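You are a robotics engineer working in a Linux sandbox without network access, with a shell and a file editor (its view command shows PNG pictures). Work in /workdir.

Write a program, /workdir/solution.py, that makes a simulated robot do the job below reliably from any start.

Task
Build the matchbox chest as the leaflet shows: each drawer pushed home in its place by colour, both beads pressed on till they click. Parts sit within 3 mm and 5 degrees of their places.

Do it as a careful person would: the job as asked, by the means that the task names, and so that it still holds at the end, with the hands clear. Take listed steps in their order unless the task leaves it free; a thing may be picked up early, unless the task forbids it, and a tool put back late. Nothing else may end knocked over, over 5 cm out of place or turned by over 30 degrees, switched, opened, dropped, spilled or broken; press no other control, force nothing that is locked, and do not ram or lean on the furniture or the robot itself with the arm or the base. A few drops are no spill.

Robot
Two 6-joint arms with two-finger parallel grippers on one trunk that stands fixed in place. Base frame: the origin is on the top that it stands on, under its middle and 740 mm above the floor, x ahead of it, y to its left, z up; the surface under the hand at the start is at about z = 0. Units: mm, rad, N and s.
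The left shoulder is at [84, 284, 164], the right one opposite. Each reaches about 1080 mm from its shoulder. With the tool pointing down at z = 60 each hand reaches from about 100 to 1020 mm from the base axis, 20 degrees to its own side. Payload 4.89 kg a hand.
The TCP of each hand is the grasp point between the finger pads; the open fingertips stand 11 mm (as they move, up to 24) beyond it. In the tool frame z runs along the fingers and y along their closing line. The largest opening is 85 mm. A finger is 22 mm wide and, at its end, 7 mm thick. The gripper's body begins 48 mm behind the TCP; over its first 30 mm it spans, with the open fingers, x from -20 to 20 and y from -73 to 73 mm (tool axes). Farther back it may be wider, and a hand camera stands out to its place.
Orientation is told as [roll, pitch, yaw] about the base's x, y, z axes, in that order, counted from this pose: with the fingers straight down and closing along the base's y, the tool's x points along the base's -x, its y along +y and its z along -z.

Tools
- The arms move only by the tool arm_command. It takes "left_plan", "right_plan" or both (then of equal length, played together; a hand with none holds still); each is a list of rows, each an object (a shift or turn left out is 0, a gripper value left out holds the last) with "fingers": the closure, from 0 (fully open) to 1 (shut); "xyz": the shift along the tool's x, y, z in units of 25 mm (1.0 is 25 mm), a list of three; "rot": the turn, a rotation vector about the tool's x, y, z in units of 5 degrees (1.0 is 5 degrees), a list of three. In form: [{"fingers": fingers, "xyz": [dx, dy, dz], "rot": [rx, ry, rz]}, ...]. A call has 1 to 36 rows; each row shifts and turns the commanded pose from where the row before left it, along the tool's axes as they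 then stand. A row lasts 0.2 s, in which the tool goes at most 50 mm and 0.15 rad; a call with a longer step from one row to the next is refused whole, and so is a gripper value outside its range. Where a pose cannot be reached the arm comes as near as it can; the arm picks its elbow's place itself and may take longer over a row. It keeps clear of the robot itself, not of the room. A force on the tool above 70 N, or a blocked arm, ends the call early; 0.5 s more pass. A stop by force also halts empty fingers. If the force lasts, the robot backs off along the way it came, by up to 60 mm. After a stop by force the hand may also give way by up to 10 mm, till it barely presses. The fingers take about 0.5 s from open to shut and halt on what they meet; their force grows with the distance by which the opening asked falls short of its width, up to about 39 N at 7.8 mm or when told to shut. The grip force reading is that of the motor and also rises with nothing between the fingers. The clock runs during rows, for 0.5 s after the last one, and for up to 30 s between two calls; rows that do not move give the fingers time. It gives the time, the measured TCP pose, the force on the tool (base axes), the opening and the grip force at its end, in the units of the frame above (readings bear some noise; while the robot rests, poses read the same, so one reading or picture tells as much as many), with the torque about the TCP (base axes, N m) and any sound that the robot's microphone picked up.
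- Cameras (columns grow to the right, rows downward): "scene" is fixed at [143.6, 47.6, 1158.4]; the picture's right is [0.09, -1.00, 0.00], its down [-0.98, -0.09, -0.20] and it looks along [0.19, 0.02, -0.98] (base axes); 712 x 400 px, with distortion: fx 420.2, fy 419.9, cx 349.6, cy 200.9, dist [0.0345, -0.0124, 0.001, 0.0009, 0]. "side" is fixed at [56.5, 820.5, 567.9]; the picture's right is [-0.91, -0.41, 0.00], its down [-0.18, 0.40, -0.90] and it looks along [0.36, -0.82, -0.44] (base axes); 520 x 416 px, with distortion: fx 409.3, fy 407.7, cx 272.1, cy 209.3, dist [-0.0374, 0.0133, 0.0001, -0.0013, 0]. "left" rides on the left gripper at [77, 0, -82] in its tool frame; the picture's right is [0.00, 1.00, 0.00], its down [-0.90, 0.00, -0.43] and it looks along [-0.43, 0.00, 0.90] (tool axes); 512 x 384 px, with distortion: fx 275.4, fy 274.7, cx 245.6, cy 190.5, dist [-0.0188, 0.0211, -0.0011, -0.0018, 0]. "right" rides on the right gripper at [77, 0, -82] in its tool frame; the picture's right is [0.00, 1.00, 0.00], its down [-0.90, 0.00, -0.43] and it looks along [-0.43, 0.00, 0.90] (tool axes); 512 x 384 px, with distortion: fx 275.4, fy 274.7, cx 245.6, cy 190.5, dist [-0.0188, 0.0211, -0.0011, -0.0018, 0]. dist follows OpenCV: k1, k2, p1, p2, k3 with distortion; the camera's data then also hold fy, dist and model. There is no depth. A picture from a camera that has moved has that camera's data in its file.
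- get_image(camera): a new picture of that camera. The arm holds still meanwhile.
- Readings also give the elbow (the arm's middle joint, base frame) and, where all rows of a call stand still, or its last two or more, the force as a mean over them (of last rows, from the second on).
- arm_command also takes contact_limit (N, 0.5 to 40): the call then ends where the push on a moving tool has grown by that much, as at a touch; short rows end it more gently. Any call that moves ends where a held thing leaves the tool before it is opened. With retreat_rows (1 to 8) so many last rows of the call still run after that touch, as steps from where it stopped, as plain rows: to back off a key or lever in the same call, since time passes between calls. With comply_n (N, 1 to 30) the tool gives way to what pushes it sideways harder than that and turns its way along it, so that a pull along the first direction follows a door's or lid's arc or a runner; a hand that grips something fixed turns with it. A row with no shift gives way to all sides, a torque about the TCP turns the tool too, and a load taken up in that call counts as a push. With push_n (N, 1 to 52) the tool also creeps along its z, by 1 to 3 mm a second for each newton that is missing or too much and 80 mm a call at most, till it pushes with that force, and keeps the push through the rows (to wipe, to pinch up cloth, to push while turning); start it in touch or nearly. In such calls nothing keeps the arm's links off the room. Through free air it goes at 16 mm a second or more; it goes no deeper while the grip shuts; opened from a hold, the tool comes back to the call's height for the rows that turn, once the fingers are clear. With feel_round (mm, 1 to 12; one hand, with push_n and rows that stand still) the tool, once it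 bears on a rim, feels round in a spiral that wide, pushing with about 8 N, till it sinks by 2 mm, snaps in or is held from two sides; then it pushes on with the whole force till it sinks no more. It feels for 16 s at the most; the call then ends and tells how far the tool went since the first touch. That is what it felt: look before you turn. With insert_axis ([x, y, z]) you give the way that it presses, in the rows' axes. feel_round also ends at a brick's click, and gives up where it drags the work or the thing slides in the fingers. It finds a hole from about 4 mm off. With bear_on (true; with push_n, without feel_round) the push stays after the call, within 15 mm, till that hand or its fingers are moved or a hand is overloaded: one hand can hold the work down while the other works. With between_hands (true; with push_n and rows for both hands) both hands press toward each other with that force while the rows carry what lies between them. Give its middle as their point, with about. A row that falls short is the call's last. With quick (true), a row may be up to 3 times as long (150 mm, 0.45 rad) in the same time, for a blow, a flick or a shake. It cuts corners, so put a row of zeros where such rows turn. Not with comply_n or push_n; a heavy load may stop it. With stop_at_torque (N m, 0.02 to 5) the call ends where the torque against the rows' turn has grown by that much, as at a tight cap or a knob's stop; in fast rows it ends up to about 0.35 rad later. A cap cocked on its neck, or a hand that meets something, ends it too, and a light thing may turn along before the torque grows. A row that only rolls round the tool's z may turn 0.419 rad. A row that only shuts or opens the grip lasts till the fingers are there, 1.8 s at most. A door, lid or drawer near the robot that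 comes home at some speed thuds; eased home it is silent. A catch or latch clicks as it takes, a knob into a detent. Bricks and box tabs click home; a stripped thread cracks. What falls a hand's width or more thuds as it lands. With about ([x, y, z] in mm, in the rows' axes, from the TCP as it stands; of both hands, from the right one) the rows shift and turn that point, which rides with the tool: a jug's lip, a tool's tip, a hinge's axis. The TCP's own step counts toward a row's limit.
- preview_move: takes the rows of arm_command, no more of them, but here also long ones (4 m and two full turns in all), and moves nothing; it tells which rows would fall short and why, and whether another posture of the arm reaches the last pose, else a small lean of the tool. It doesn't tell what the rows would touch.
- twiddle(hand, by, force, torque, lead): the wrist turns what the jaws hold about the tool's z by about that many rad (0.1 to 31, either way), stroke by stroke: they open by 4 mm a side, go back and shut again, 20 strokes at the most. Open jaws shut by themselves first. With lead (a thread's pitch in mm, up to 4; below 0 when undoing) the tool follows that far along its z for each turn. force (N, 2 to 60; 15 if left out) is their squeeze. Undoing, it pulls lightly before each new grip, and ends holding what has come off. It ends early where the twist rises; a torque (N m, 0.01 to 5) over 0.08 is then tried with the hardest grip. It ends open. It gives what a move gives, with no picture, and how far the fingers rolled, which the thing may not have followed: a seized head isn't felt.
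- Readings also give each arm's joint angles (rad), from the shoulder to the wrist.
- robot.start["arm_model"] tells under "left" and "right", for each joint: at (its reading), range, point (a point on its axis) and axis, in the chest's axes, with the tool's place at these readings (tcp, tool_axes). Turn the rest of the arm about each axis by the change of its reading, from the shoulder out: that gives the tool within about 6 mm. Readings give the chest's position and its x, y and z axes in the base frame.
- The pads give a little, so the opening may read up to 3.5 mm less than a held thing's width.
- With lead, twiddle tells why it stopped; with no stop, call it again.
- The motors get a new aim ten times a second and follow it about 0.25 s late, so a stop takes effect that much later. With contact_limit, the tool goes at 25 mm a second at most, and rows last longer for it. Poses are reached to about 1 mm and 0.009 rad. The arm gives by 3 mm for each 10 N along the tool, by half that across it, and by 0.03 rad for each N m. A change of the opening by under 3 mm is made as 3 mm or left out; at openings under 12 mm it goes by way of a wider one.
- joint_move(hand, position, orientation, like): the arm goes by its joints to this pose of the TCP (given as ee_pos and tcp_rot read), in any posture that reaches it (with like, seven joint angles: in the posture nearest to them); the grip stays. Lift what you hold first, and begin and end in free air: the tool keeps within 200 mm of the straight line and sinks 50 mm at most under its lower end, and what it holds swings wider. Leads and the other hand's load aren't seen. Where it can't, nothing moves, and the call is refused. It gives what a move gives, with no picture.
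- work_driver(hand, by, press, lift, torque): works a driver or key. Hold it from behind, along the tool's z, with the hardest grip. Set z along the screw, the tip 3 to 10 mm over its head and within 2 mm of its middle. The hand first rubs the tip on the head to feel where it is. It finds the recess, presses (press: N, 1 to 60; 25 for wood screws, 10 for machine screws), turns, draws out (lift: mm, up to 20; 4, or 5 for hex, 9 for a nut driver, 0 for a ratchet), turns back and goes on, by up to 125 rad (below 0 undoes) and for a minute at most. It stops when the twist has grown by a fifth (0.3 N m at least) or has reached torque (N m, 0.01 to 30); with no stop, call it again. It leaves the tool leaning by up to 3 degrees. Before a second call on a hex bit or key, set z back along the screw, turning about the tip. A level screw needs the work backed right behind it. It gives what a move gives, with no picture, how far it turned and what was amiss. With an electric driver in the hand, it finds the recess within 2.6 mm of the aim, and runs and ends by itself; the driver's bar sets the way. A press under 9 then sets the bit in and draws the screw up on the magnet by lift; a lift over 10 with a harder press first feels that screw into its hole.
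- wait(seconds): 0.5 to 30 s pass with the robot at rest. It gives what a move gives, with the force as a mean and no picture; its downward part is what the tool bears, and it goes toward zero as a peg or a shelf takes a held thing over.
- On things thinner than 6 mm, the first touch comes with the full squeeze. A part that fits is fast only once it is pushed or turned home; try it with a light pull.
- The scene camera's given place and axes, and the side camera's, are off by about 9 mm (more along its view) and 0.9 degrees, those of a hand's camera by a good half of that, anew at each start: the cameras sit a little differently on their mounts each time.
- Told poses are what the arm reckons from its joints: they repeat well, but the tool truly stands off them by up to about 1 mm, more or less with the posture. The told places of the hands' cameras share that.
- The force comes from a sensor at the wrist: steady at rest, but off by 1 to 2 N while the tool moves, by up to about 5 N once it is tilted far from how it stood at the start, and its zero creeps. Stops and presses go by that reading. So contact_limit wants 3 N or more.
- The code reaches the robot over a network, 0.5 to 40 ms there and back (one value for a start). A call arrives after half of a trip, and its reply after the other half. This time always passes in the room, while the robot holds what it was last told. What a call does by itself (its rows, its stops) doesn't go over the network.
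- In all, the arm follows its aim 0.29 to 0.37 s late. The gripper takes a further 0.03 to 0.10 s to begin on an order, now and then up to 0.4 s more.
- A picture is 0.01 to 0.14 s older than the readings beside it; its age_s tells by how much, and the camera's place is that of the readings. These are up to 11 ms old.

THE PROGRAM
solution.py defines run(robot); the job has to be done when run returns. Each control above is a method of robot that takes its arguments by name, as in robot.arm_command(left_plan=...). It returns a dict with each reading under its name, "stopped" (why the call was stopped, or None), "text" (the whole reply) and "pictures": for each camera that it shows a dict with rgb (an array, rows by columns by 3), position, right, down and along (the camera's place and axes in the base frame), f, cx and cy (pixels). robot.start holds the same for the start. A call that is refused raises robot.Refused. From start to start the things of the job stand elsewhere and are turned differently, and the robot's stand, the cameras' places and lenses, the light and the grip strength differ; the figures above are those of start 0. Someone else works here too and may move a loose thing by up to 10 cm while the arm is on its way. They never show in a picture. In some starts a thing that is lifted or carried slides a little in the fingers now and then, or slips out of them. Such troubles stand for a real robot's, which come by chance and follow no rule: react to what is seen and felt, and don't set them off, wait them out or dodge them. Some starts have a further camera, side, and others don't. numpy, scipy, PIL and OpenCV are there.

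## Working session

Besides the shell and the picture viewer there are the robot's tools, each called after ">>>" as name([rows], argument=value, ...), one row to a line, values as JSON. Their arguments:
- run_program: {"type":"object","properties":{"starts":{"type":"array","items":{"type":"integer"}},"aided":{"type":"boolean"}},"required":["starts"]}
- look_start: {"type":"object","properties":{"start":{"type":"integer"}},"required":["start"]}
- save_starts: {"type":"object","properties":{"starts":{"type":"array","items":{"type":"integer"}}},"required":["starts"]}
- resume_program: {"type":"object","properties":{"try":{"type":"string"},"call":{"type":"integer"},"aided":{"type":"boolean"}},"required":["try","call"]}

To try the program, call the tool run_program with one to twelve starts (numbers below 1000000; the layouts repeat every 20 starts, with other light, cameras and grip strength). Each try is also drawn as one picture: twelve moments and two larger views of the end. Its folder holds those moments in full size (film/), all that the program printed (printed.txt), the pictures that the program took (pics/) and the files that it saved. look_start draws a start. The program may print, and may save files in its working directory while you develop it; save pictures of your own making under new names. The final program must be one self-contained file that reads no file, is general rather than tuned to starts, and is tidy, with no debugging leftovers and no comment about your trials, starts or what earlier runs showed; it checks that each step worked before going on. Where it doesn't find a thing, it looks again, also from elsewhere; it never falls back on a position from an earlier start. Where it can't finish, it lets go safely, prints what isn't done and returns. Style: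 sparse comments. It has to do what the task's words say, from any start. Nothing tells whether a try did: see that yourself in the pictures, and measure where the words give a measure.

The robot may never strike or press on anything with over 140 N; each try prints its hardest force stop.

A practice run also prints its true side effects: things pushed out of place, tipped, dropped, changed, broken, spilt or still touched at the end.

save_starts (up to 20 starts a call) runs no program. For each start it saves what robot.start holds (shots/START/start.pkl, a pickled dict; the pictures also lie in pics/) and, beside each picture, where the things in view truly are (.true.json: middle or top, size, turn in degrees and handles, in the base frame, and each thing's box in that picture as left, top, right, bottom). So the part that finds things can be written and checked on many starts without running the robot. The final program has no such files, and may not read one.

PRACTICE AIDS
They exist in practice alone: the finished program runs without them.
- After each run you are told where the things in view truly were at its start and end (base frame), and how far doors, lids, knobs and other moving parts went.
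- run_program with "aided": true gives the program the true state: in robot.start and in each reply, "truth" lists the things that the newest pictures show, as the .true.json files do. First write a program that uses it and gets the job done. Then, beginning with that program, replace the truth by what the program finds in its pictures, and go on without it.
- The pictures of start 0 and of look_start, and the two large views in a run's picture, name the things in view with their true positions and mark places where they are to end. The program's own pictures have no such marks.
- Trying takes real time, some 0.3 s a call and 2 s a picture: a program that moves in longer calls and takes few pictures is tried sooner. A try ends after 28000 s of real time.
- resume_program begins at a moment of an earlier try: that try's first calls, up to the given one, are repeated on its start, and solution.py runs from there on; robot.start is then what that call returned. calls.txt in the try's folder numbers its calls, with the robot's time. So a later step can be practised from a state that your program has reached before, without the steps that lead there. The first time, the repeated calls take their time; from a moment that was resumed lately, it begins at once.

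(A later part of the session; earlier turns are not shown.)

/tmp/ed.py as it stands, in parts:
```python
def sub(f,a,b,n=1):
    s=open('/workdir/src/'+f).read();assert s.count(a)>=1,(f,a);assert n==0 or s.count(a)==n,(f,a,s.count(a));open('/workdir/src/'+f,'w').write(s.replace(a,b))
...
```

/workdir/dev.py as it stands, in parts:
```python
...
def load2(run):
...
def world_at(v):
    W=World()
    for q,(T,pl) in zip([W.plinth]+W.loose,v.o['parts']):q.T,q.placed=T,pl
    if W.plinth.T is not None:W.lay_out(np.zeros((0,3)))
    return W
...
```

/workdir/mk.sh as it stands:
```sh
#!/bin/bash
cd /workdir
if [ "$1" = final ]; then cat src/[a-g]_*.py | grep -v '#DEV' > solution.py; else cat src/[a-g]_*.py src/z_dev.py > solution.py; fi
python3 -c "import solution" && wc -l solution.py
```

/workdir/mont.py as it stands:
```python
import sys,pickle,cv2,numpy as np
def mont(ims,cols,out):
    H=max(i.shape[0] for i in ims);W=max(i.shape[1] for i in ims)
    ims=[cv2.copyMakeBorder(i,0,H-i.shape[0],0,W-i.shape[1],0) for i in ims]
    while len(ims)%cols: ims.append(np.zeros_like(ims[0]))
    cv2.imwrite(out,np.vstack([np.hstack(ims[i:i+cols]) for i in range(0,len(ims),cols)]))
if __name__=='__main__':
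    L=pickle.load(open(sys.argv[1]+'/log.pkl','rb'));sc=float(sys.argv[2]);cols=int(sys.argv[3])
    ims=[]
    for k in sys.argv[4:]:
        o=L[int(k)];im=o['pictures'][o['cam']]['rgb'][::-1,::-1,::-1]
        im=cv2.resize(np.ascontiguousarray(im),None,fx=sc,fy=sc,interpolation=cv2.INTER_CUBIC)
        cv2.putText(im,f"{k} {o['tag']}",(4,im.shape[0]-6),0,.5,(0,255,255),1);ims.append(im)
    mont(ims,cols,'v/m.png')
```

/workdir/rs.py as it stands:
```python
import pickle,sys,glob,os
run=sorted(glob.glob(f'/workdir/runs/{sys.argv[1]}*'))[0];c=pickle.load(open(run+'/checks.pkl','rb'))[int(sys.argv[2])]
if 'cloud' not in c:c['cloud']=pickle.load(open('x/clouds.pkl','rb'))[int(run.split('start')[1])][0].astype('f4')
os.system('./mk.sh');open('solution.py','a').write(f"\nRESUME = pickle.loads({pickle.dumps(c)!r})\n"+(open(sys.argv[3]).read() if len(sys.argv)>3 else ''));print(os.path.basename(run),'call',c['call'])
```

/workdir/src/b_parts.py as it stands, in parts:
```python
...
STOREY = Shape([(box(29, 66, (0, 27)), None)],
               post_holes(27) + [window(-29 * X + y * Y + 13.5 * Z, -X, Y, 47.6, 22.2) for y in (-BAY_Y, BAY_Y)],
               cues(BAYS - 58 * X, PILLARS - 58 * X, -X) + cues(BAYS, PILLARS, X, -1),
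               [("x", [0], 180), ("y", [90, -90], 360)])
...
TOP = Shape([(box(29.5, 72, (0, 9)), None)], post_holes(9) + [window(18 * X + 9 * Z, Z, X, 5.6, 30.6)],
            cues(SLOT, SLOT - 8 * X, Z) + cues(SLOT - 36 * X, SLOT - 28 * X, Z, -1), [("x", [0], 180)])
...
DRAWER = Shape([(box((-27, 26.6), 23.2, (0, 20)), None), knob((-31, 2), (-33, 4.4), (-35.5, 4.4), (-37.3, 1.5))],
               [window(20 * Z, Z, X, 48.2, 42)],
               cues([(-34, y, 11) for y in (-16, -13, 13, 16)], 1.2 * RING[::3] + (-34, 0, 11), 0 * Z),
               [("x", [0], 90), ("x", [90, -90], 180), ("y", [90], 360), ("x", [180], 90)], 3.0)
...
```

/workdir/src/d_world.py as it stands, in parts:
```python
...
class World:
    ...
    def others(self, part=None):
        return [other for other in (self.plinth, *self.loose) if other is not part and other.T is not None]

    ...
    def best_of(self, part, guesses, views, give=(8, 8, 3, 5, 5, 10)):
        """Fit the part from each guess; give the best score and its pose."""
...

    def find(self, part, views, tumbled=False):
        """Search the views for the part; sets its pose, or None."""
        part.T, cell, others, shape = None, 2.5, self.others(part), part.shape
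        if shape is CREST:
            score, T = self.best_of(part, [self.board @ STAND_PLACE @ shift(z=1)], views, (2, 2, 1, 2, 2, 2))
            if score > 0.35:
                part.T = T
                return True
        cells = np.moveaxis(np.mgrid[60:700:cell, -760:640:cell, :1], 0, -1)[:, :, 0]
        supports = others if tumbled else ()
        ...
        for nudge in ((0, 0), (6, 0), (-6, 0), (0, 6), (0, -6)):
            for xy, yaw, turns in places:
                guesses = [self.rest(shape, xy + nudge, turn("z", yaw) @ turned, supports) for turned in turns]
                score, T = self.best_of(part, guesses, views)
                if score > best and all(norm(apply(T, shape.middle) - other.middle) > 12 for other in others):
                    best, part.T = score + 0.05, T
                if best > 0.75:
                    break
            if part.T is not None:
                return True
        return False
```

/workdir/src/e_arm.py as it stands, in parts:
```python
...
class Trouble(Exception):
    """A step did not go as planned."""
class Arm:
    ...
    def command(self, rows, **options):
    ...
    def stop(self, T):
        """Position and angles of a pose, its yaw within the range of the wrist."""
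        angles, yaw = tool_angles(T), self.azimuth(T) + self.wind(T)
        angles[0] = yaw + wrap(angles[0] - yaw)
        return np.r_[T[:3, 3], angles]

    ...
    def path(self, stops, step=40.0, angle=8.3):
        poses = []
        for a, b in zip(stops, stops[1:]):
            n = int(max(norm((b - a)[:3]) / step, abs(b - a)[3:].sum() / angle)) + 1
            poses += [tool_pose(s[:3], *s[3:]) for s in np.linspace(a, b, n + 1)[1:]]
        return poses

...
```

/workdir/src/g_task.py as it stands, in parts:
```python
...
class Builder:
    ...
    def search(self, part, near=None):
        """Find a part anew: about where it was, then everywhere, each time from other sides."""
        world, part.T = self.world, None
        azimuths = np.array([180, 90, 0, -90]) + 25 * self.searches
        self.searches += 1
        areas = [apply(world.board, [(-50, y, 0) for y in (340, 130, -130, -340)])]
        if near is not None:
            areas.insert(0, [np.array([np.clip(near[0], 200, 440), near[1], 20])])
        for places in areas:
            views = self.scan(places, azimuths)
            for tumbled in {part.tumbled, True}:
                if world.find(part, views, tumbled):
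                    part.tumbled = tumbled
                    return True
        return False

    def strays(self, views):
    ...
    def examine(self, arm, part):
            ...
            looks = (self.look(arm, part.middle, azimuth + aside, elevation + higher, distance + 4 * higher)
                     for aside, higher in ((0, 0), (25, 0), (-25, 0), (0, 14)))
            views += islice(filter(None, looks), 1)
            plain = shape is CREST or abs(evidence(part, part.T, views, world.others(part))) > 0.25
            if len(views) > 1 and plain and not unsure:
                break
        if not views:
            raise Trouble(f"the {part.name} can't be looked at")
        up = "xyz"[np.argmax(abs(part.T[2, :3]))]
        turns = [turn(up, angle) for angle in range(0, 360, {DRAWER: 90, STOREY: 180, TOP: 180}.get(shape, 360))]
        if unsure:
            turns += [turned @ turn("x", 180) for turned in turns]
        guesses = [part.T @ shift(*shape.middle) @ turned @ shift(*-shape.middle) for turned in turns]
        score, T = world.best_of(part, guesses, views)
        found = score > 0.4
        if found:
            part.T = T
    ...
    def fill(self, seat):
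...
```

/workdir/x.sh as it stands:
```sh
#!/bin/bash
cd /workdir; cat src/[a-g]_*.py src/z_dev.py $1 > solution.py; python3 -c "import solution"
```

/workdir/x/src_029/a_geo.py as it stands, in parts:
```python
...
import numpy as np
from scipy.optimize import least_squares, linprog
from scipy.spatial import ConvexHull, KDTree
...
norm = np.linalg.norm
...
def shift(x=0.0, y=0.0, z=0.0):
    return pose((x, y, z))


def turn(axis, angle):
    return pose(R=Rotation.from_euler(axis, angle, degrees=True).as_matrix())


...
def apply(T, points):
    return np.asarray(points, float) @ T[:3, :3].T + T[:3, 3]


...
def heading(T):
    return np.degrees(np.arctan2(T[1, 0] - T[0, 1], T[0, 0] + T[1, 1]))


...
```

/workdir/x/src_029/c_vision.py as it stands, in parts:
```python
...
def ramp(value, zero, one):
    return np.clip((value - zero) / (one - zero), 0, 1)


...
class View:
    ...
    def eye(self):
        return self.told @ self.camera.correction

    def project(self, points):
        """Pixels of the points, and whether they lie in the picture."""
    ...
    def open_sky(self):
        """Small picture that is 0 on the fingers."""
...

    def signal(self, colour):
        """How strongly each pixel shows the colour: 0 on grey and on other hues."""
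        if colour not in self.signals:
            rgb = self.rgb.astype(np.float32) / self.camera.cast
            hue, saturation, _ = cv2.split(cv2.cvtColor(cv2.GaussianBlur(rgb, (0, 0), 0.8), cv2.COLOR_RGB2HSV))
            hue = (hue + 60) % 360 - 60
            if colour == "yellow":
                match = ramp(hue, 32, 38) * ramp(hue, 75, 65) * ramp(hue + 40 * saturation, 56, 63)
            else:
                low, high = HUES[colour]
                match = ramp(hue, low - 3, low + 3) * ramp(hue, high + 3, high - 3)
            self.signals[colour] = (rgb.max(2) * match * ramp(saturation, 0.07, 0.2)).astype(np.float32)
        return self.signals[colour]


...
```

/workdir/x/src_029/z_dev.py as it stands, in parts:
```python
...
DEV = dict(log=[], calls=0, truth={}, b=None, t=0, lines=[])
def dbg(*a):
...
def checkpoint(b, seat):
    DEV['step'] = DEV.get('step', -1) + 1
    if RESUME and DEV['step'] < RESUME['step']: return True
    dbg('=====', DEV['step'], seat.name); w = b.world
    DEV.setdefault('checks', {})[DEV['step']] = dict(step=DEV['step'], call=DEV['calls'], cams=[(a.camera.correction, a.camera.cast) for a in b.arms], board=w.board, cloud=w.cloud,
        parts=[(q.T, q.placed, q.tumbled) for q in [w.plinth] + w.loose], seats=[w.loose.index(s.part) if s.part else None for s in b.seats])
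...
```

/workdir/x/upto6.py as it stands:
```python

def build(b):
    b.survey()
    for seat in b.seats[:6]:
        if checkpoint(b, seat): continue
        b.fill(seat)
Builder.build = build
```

View /workdir/v/m.png

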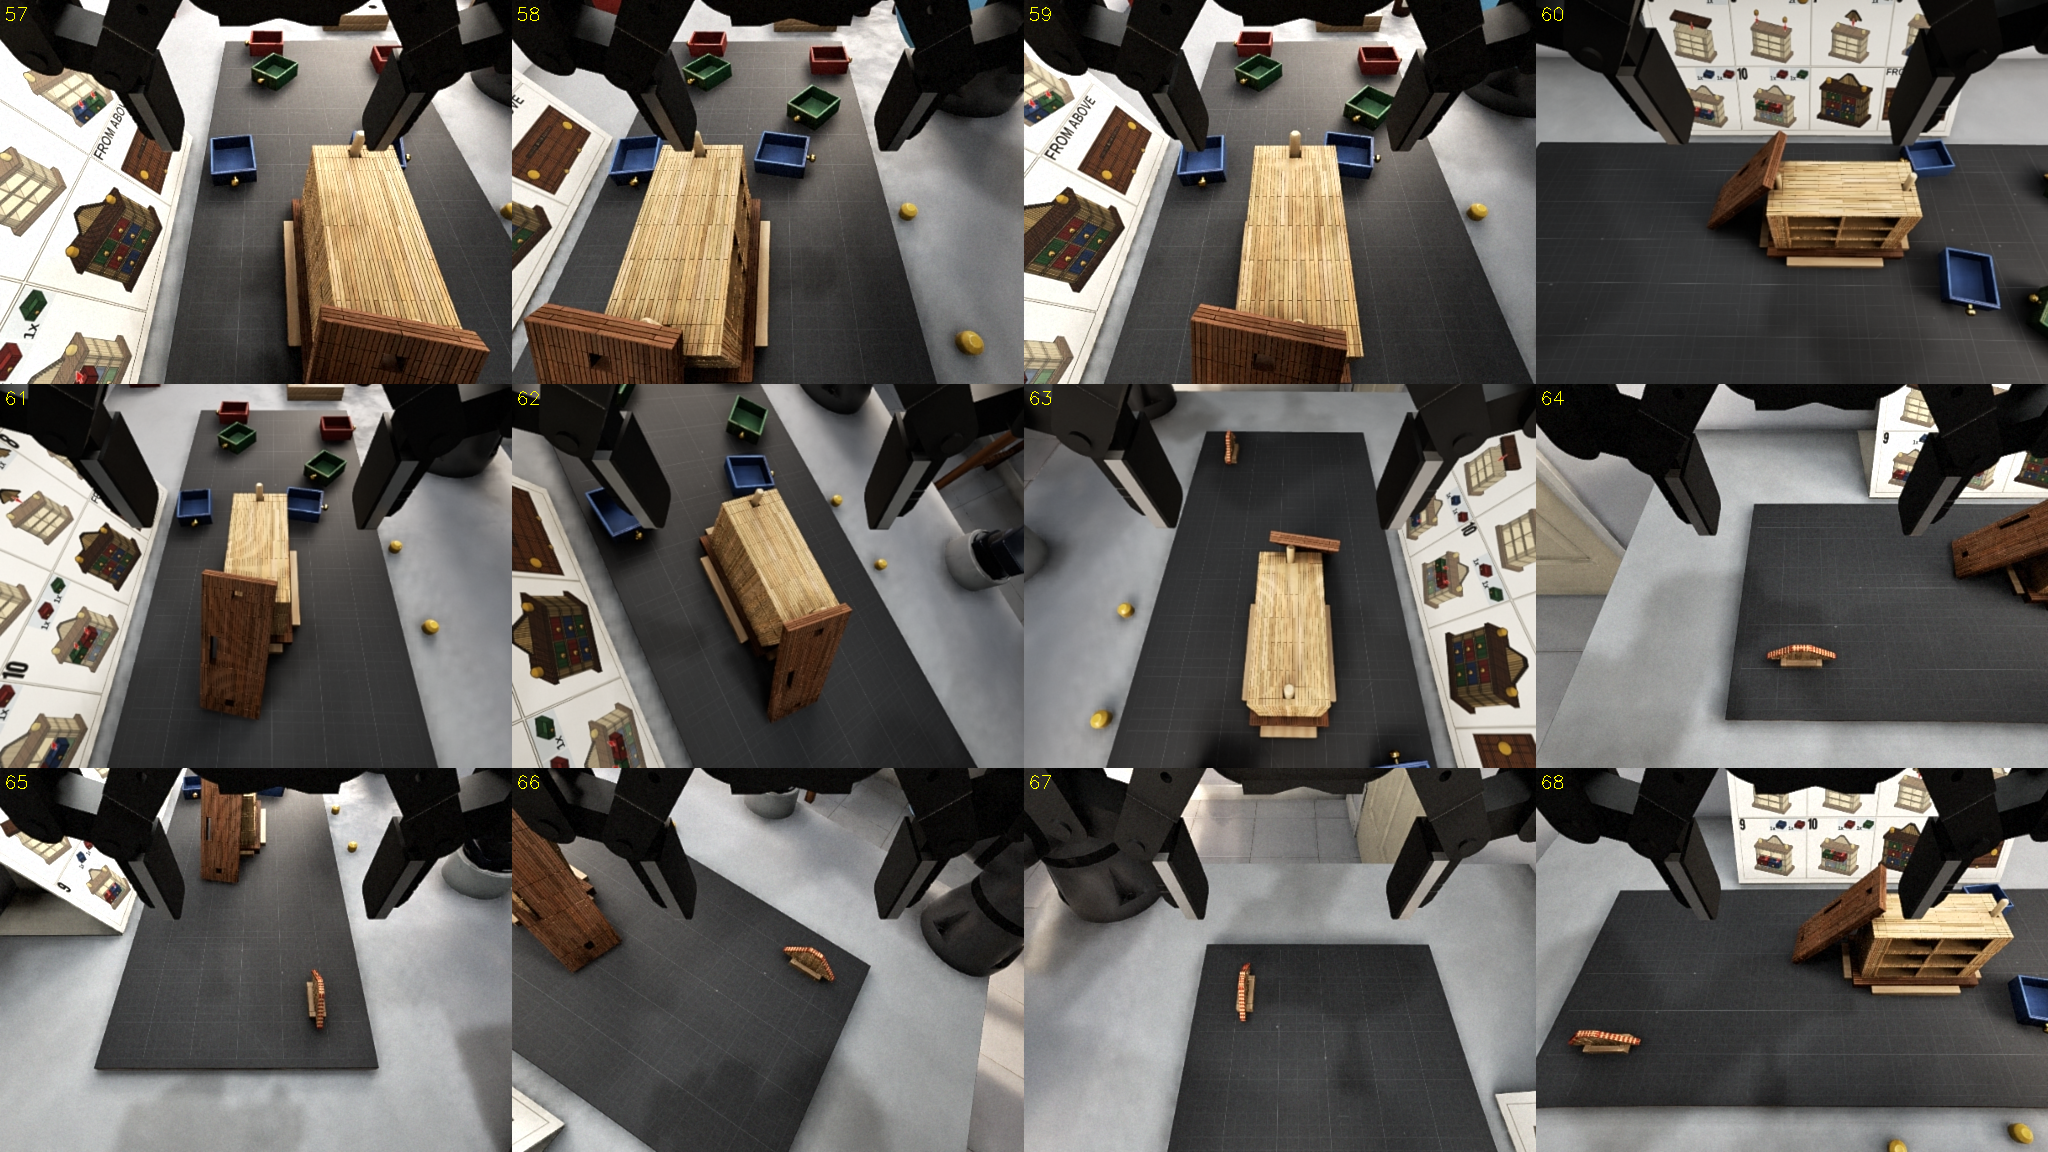

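```bash
cd /workdir && cp -r src x/src_035 && cat > t52.py <<'E'
from dev import *
from scipy.optimize import differential_evolution
def silhouette(view, points):
    picture = np.zeros(view.rgb[::4, ::4].shape[:2], np.float32)
    return cv2.fillConvexPoly(picture, cv2.convexHull((view.project(points)[0] * 4).astype(np.int32)), 1, shift=4)
def askew(self, part, views, seed=0):
    shape, weights = part.shape, []
    for view in views:
        weight = 2 * ramp(view.signal(part.colour)[::4, ::4], 12, 35) - 1
        weight *= cv2.resize(view.open_sky(), weight.shape[::-1])
        for other in self.others(part):
            if other.colour == part.colour or other.placed:
                known = silhouette(view, apply(other.T, other.shape.solids[0].corners)) > 0
                weight[known] = np.clip(weight[known], 0, other.colour != part.colour)
        weights.append(weight)
    def at(x):
        return self.board @ shift(*x[:3]) @ turn("yxz", x[3:]) @ shift(*-shape.middle)
    def mismatch(x):
        corners = apply(at(x), shape.corners)
        return -sum((silhouette(view, corners) * weight).sum() for view, weight in zip(views, weights))
    bounds = [(-130, 130), (-200, 200), (0, 120), (-90, 90), (-90, 90), (-180, 180)]
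    r=differential_evolution(mismatch, bounds, maxiter=80, popsize=12, polish=False, seed=seed)
    return at(r.x),r.fun,r.nfev
if __name__=='__main__':
  V,cams=load2('035_start82')
  for vs in (V[60:64],V[64:80][:],):
    W=world_at(vs[0]);p=W.top
    vs=sorted(vs,key=lambda v:norm(v.eye[:3,3]-W.board[:3,3]))[:6]
    for seed in range(5):
        t=time.time();T,f,n=askew(W,p,vs,seed);t=time.time()-t
        g=[T @ shift(*p.shape.middle) @ turn('z',a) @ shift(*-p.shape.middle) for a in (0,180)]
        s,T2=W.best_of(p,g,vs)
        print(round(t,1),round(f),n,apply(T,p.shape.middle).round(),T[2,:3].round(2),round(s,2),apply(T2,p.shape.middle).round(1),T2[2,:3].round(2),round(heading(T2)))
E
OMP_NUM_THREADS=1 python3 t52.py
```

```text
1.0 -887 3672 [407. -21.  73.] [ 0.02 -0.81  0.58] 0.9 [407.8 -20.8  72.9] [ 0.   -0.81  0.58] -10
0.7 -887 3024 [407. -21.  72.] [ 0.02 -0.81  0.58] 0.9 [407.8 -20.8  72.9] [ 0.   -0.81  0.58] -10
0.7 -882 2880 [407. -21.  73.] [ 0.03 -0.82  0.58] 0.89 [407.8 -20.8  72.9] [ 0.   -0.81  0.58] -10
1.0 -886 4320 [408. -21.  73.] [0.01 0.82 0.58] 0.9 [407.8 -20.8  72.9] [ 0.   -0.81  0.58] -10
0.8 -889 3168 [407. -21.  74.] [ 0.   -0.82  0.58] 0.9 [407.8 -20.8  72.9] [ 0.   -0.81  0.58] -10
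1.4 -596 3888 [408. -21.  71.] [0.   0.82 0.58] 0.94 [407.5 -20.7  72.9] [ 0.   -0.81  0.58] -10
1.2 -605 3528 [409. -21.  73.] [-0.   -0.82  0.58] 0.94 [407.5 -20.7  72.9] [ 0.   -0.81  0.58] -10
1.1 -604 3168 [408. -21.  73.] [ 0.   -0.81  0.58] 0.94 [407.5 -20.7  72.9] [ 0.   -0.81  0.58] -10
1.3 -600 3888 [408. -21.  73.] [-0.01 -0.81  0.58] 0.94 [407.5 -20.7  72.9] [ 0.   -0.81  0.58] -10
1.4 -602 4032 [408. -21.  73.] [ 0.01 -0.82  0.58] 0.94 [407.5 -20.7  72.9] [ 0.   -0.81  0.58] -10
```

```bash
cd /workdir && cat ed.py && cat > /tmp/e.py <<'E'
from ed import *
sub(A,"from scipy.optimize import least_squares, linprog","from scipy.optimize import differential_evolution, least_squares, linprog")
sub(C,'''    def signal(self, colour):
''','''    def silhouette(self, corners):
        """Picture of a quarter of the size that is 1 on the solid with these corners."""
        outline = cv2.convexHull((4 * self.project(corners)[0]).astype(np.int32))
        return cv2.fillConvexPoly(np.zeros(self.rgb[::4, ::4].shape[:2], np.float32), outline, 1, shift=4)

    def signal(self, colour):
''')
sub(D,'''    def find(self, part, views, tumbled=False):
''','''    def find_leaning(self, part, views):
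        """Search round the chest for the pose, however tipped, in which the part fills its colour's silhouettes."""
        shape, weights = part.shape, {}
        for view in (view for view in views if view.project(self.plinth.middle)[1]):
            weights[view] = weight = 2 * ramp(view.signal(part.colour)[::4, ::4], 12, 35) - 1
            weight *= cv2.resize(view.open_sky(), weight.shape[::-1])
            for other in self.others(part):
                if other.placed or other.colour == part.colour:
                    known = view.silhouette(apply(other.T, other.shape.solids[0].corners)) > 0
                    weight[known] = np.clip(weight[known], 0, other.colour != part.colour)

        def at(x, spin=0):
            return self.board @ shift(*x[:3]) @ turn("zyxz"[1:], x[3:]) @ turn("z", spin) @ shift(*-shape.middle)

        def mismatch(x):
            corners = apply(at(x), shape.corners)
            return -sum((view.silhouette(corners) * weight).sum() for view, weight in weights.items())

        bounds = [(-140, 170), (-220, 220), (0, 130), (-90, 90), (-90, 90), (-180, 180)]
        for seed in range(3 if weights else 0):
            x = differential_evolution(mismatch, bounds, maxiter=100, popsize=12, polish=False, seed=seed).x
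            score, T = self.best_of(part, [at(x), at(x, 180)], views)
            if score > 0.55 and all(norm(apply(T, shape.middle) - other.middle) > 12 for other in self.others(part)):
                part.T = T
                return True
        return False

    def find(self, part, views, tumbled=False):
'''.replace('"zyxz"[1:]','"yxz"'))
sub(D,'''                return True
        return False
''' if False else '''            if part.T is not None:
                return True
        return False''','''            if part.T is not None:
                return True
        return tumbled and shape in (STOREY, TOP) and self.find_leaning(part, views)''')
sub(G,'''up = "xyz"[np.argmax(abs(part.T[2, :3]))]''','''up = "xyz"[np.argmax(abs(part.T[2, :3]) * (1, shape is DRAWER, 1))]''')
E
PYTHONPATH=. python3 /tmp/e.py && python3 rs.py 035_start82 3 x/upto6.py && sed -n 233,238p runs/035_start82/calls.txt | cut -c1-200
```

```text
def sub(f,a,b,n=1):
    s=open('/workdir/src/'+f).read();assert s.count(a)>=1,(f,a);assert n==0 or s.count(a)==n,(f,a,s.count(a));open('/workdir/src/'+f,'w').write(s.replace(a,b))
def between(f,a,b,new):
    s=open('/workdir/src/'+f).read();i=s.index(a);j=s.index(b,i) if b else len(s);open('/workdir/src/'+f,'w').write(s[:i]+new+s[j:])
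A,B,C,D,E_,F,G='a_geo.py','b_parts.py','c_vision.py','d_world.py','e_arm.py','f_grips.py','g_task.py'
1867 solution.py
035_start82 call 215
233 318.1 s arm_command
234 318.2 s preview_move
235 322.2 s arm_command
236 323.5 s arm_command
237 324.5 s arm_command
238 324.6 s preview_move
```

```bash
cd /workdir && cat x/upto6.py > x/lean.py && cat >> x/lean.py <<'E'
_rs = Builder.survey
def survey(b):
    _rs(b); b.world.top.T = None; b.arm = b.left; b.left.lost = (b.world.top, np.array([385, -80, 147.]))
Builder.survey = survey
E
python3 rs.py 035_start82 3 x/lean.py
```

```text
1867 solution.py
035_start82 call 215
```

>>> resume_program(try="035_start82", call=235)

```text
start 82: the program ran to its end; ended at 589 s after 222 calls; force stops 0; side effects: none; picture: runs/036_start82/film.png
truly, at the start (base frame, mm): chest storey middle [474.0, 75.0, 26.0], turned -90.0 degrees; matchbox drawer middle [487.0, -244.0, 22.0], turned -173.0 degrees; matchbox drawer middle [442.0, -420.0, 22.0], turned 142.0 degrees; chest storey middle [354.0, 87.0, 26.0], turned -32.0 degrees; matchbox drawer middle [456.0, -509.0, 22.0], turned 88.0 degrees; matchbox drawer middle [325.0, -255.0, 22.0], turned -101.0 degrees; chest storey middle [177.0, 92.0, 21.0], turned 0.0 degrees; matchbox drawer middle [292.0, -337.0, 22.0], turned 139.0 degrees; matchbox drawer middle [253.0, -457.0, 22.0], turned -89.0 degrees; chest top middle [482.0, 292.0, 17.0], turned -164.0 degrees; crest middle [284.0, 225.0, 33.0], turned -90.0 degrees; corner bead middle [189.0, -72.0, 8.0], turned -11.0 degrees; corner bead middle [203.0, -190.0, 8.0], turned 89.0 degrees; chest kit leaflet middle [642.0, -93.0, 133.0], turned -90.0 degrees; chest plinth middle [389.0,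 -120.0, 68.0], turned -90.0 degrees; chest kit board middle [374.0, -120.0, 11.0], turned -90.0 degrees
truly, at the end (base frame, mm): chest storey middle [389.0, -120.0, 92.0], turned -90.0 degrees; matchbox drawer middle [487.0, -244.0, 22.0], turned -173.0 degrees; matchbox drawer middle [442.0, -420.0, 22.0], turned 142.0 degrees; chest storey middle [389.0, -120.0, 65.0], turned -90.0 degrees; matchbox drawer middle [456.0, -509.0, 22.0], turned 88.0 degrees; matchbox drawer middle [325.0, -255.0, 22.0], turned -101.0 degrees; chest storey middle [389.0, -120.0, 38.0], turned -90.0 degrees; matchbox drawer middle [292.0, -337.0, 22.0], turned 139.0 degrees; matchbox drawer middle [253.0, -457.0, 22.0], turned -89.0 degrees; chest top middle [389.0, -120.0, 110.0], turned -90.0 degrees; crest middle [284.0, 225.0, 33.0], turned -90.0 degrees; corner bead middle [389.0, -177.0, 122.0], turned -69.0 degrees; corner bead middle [389.0, -62.0, 122.0], turned 89.0 degrees; beech block middle [284.0, -695.0, 14.0], turned -90.0 degrees; stain bottle middle [164.0, -682.0, 39.0], turned -90.0 degrees
Not done: crest, blue drawer of storey 1, green drawer of storey 1, red drawer of storey 2, blue drawer of storey 2, green drawer of storey 3, red drawer of storey 3.
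```

```bash
cd /workdir && cat > x/drop2.py <<'E'
RNG = None
_follow, _insert = Arm.follow, Builder.insert
def insert(b, arm, part, seat, spin):
    global RNG
    if RNG is None:
        RNG = np.random.default_rng(int(abs(b.robot.start['left_ee_pos'][0]) * 10 + abs(b.robot.start['right_ee_pos'][1]) * 1000))
        DEV['which'] = [int(RNG.integers(0, 3)), 3]
    k = b.seats.index(seat)
    if k in DEV['which']:
        DEV['which'].remove(k); DEV['arm'] = True
    return _insert(b, arm, part, seat, spin)
def follow(arm, stops, **options):
    if not (DEV.get('arm') and arm.held): return _follow(arm, stops, **options)
    DEV['arm'] = False
    poses = arm.path([arm.stop(arm.aim), *stops], 25, 8.3)
    rows = arm.rows(poses)
    near = [i for i, T in enumerate(poses) if norm((T - poses[-1])[:2, 3]) < 130]
    k = int(RNG.choice(near))
    while k > 30:
        arm.command(rows[:20]); rows = rows[20:]; k -= 20
    part = arm.held; rows = (rows + [{}, {}, {}])[:k + 2]; rows[k] = dict(rows[k], fingers=float(max(0, 1 - (arm.width + 12) / 85)))
    arm.command(rows)
    dbg('FORCED DROP', part, k, len(rows))
    arm.held, arm.lost, part.T = None, (part, part.middle), None
    raise Trouble(f"the {part.name} was dropped")
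Arm.follow, Builder.insert = follow, insert
def build(b):
    b.survey()
    for seat in b.seats[:4]:
        if checkpoint(b, seat): continue
        b.fill(seat)
        if not seat.done: break
Builder.build = build
E
./x.sh x/drop2.py
```

```text
(no output)
```

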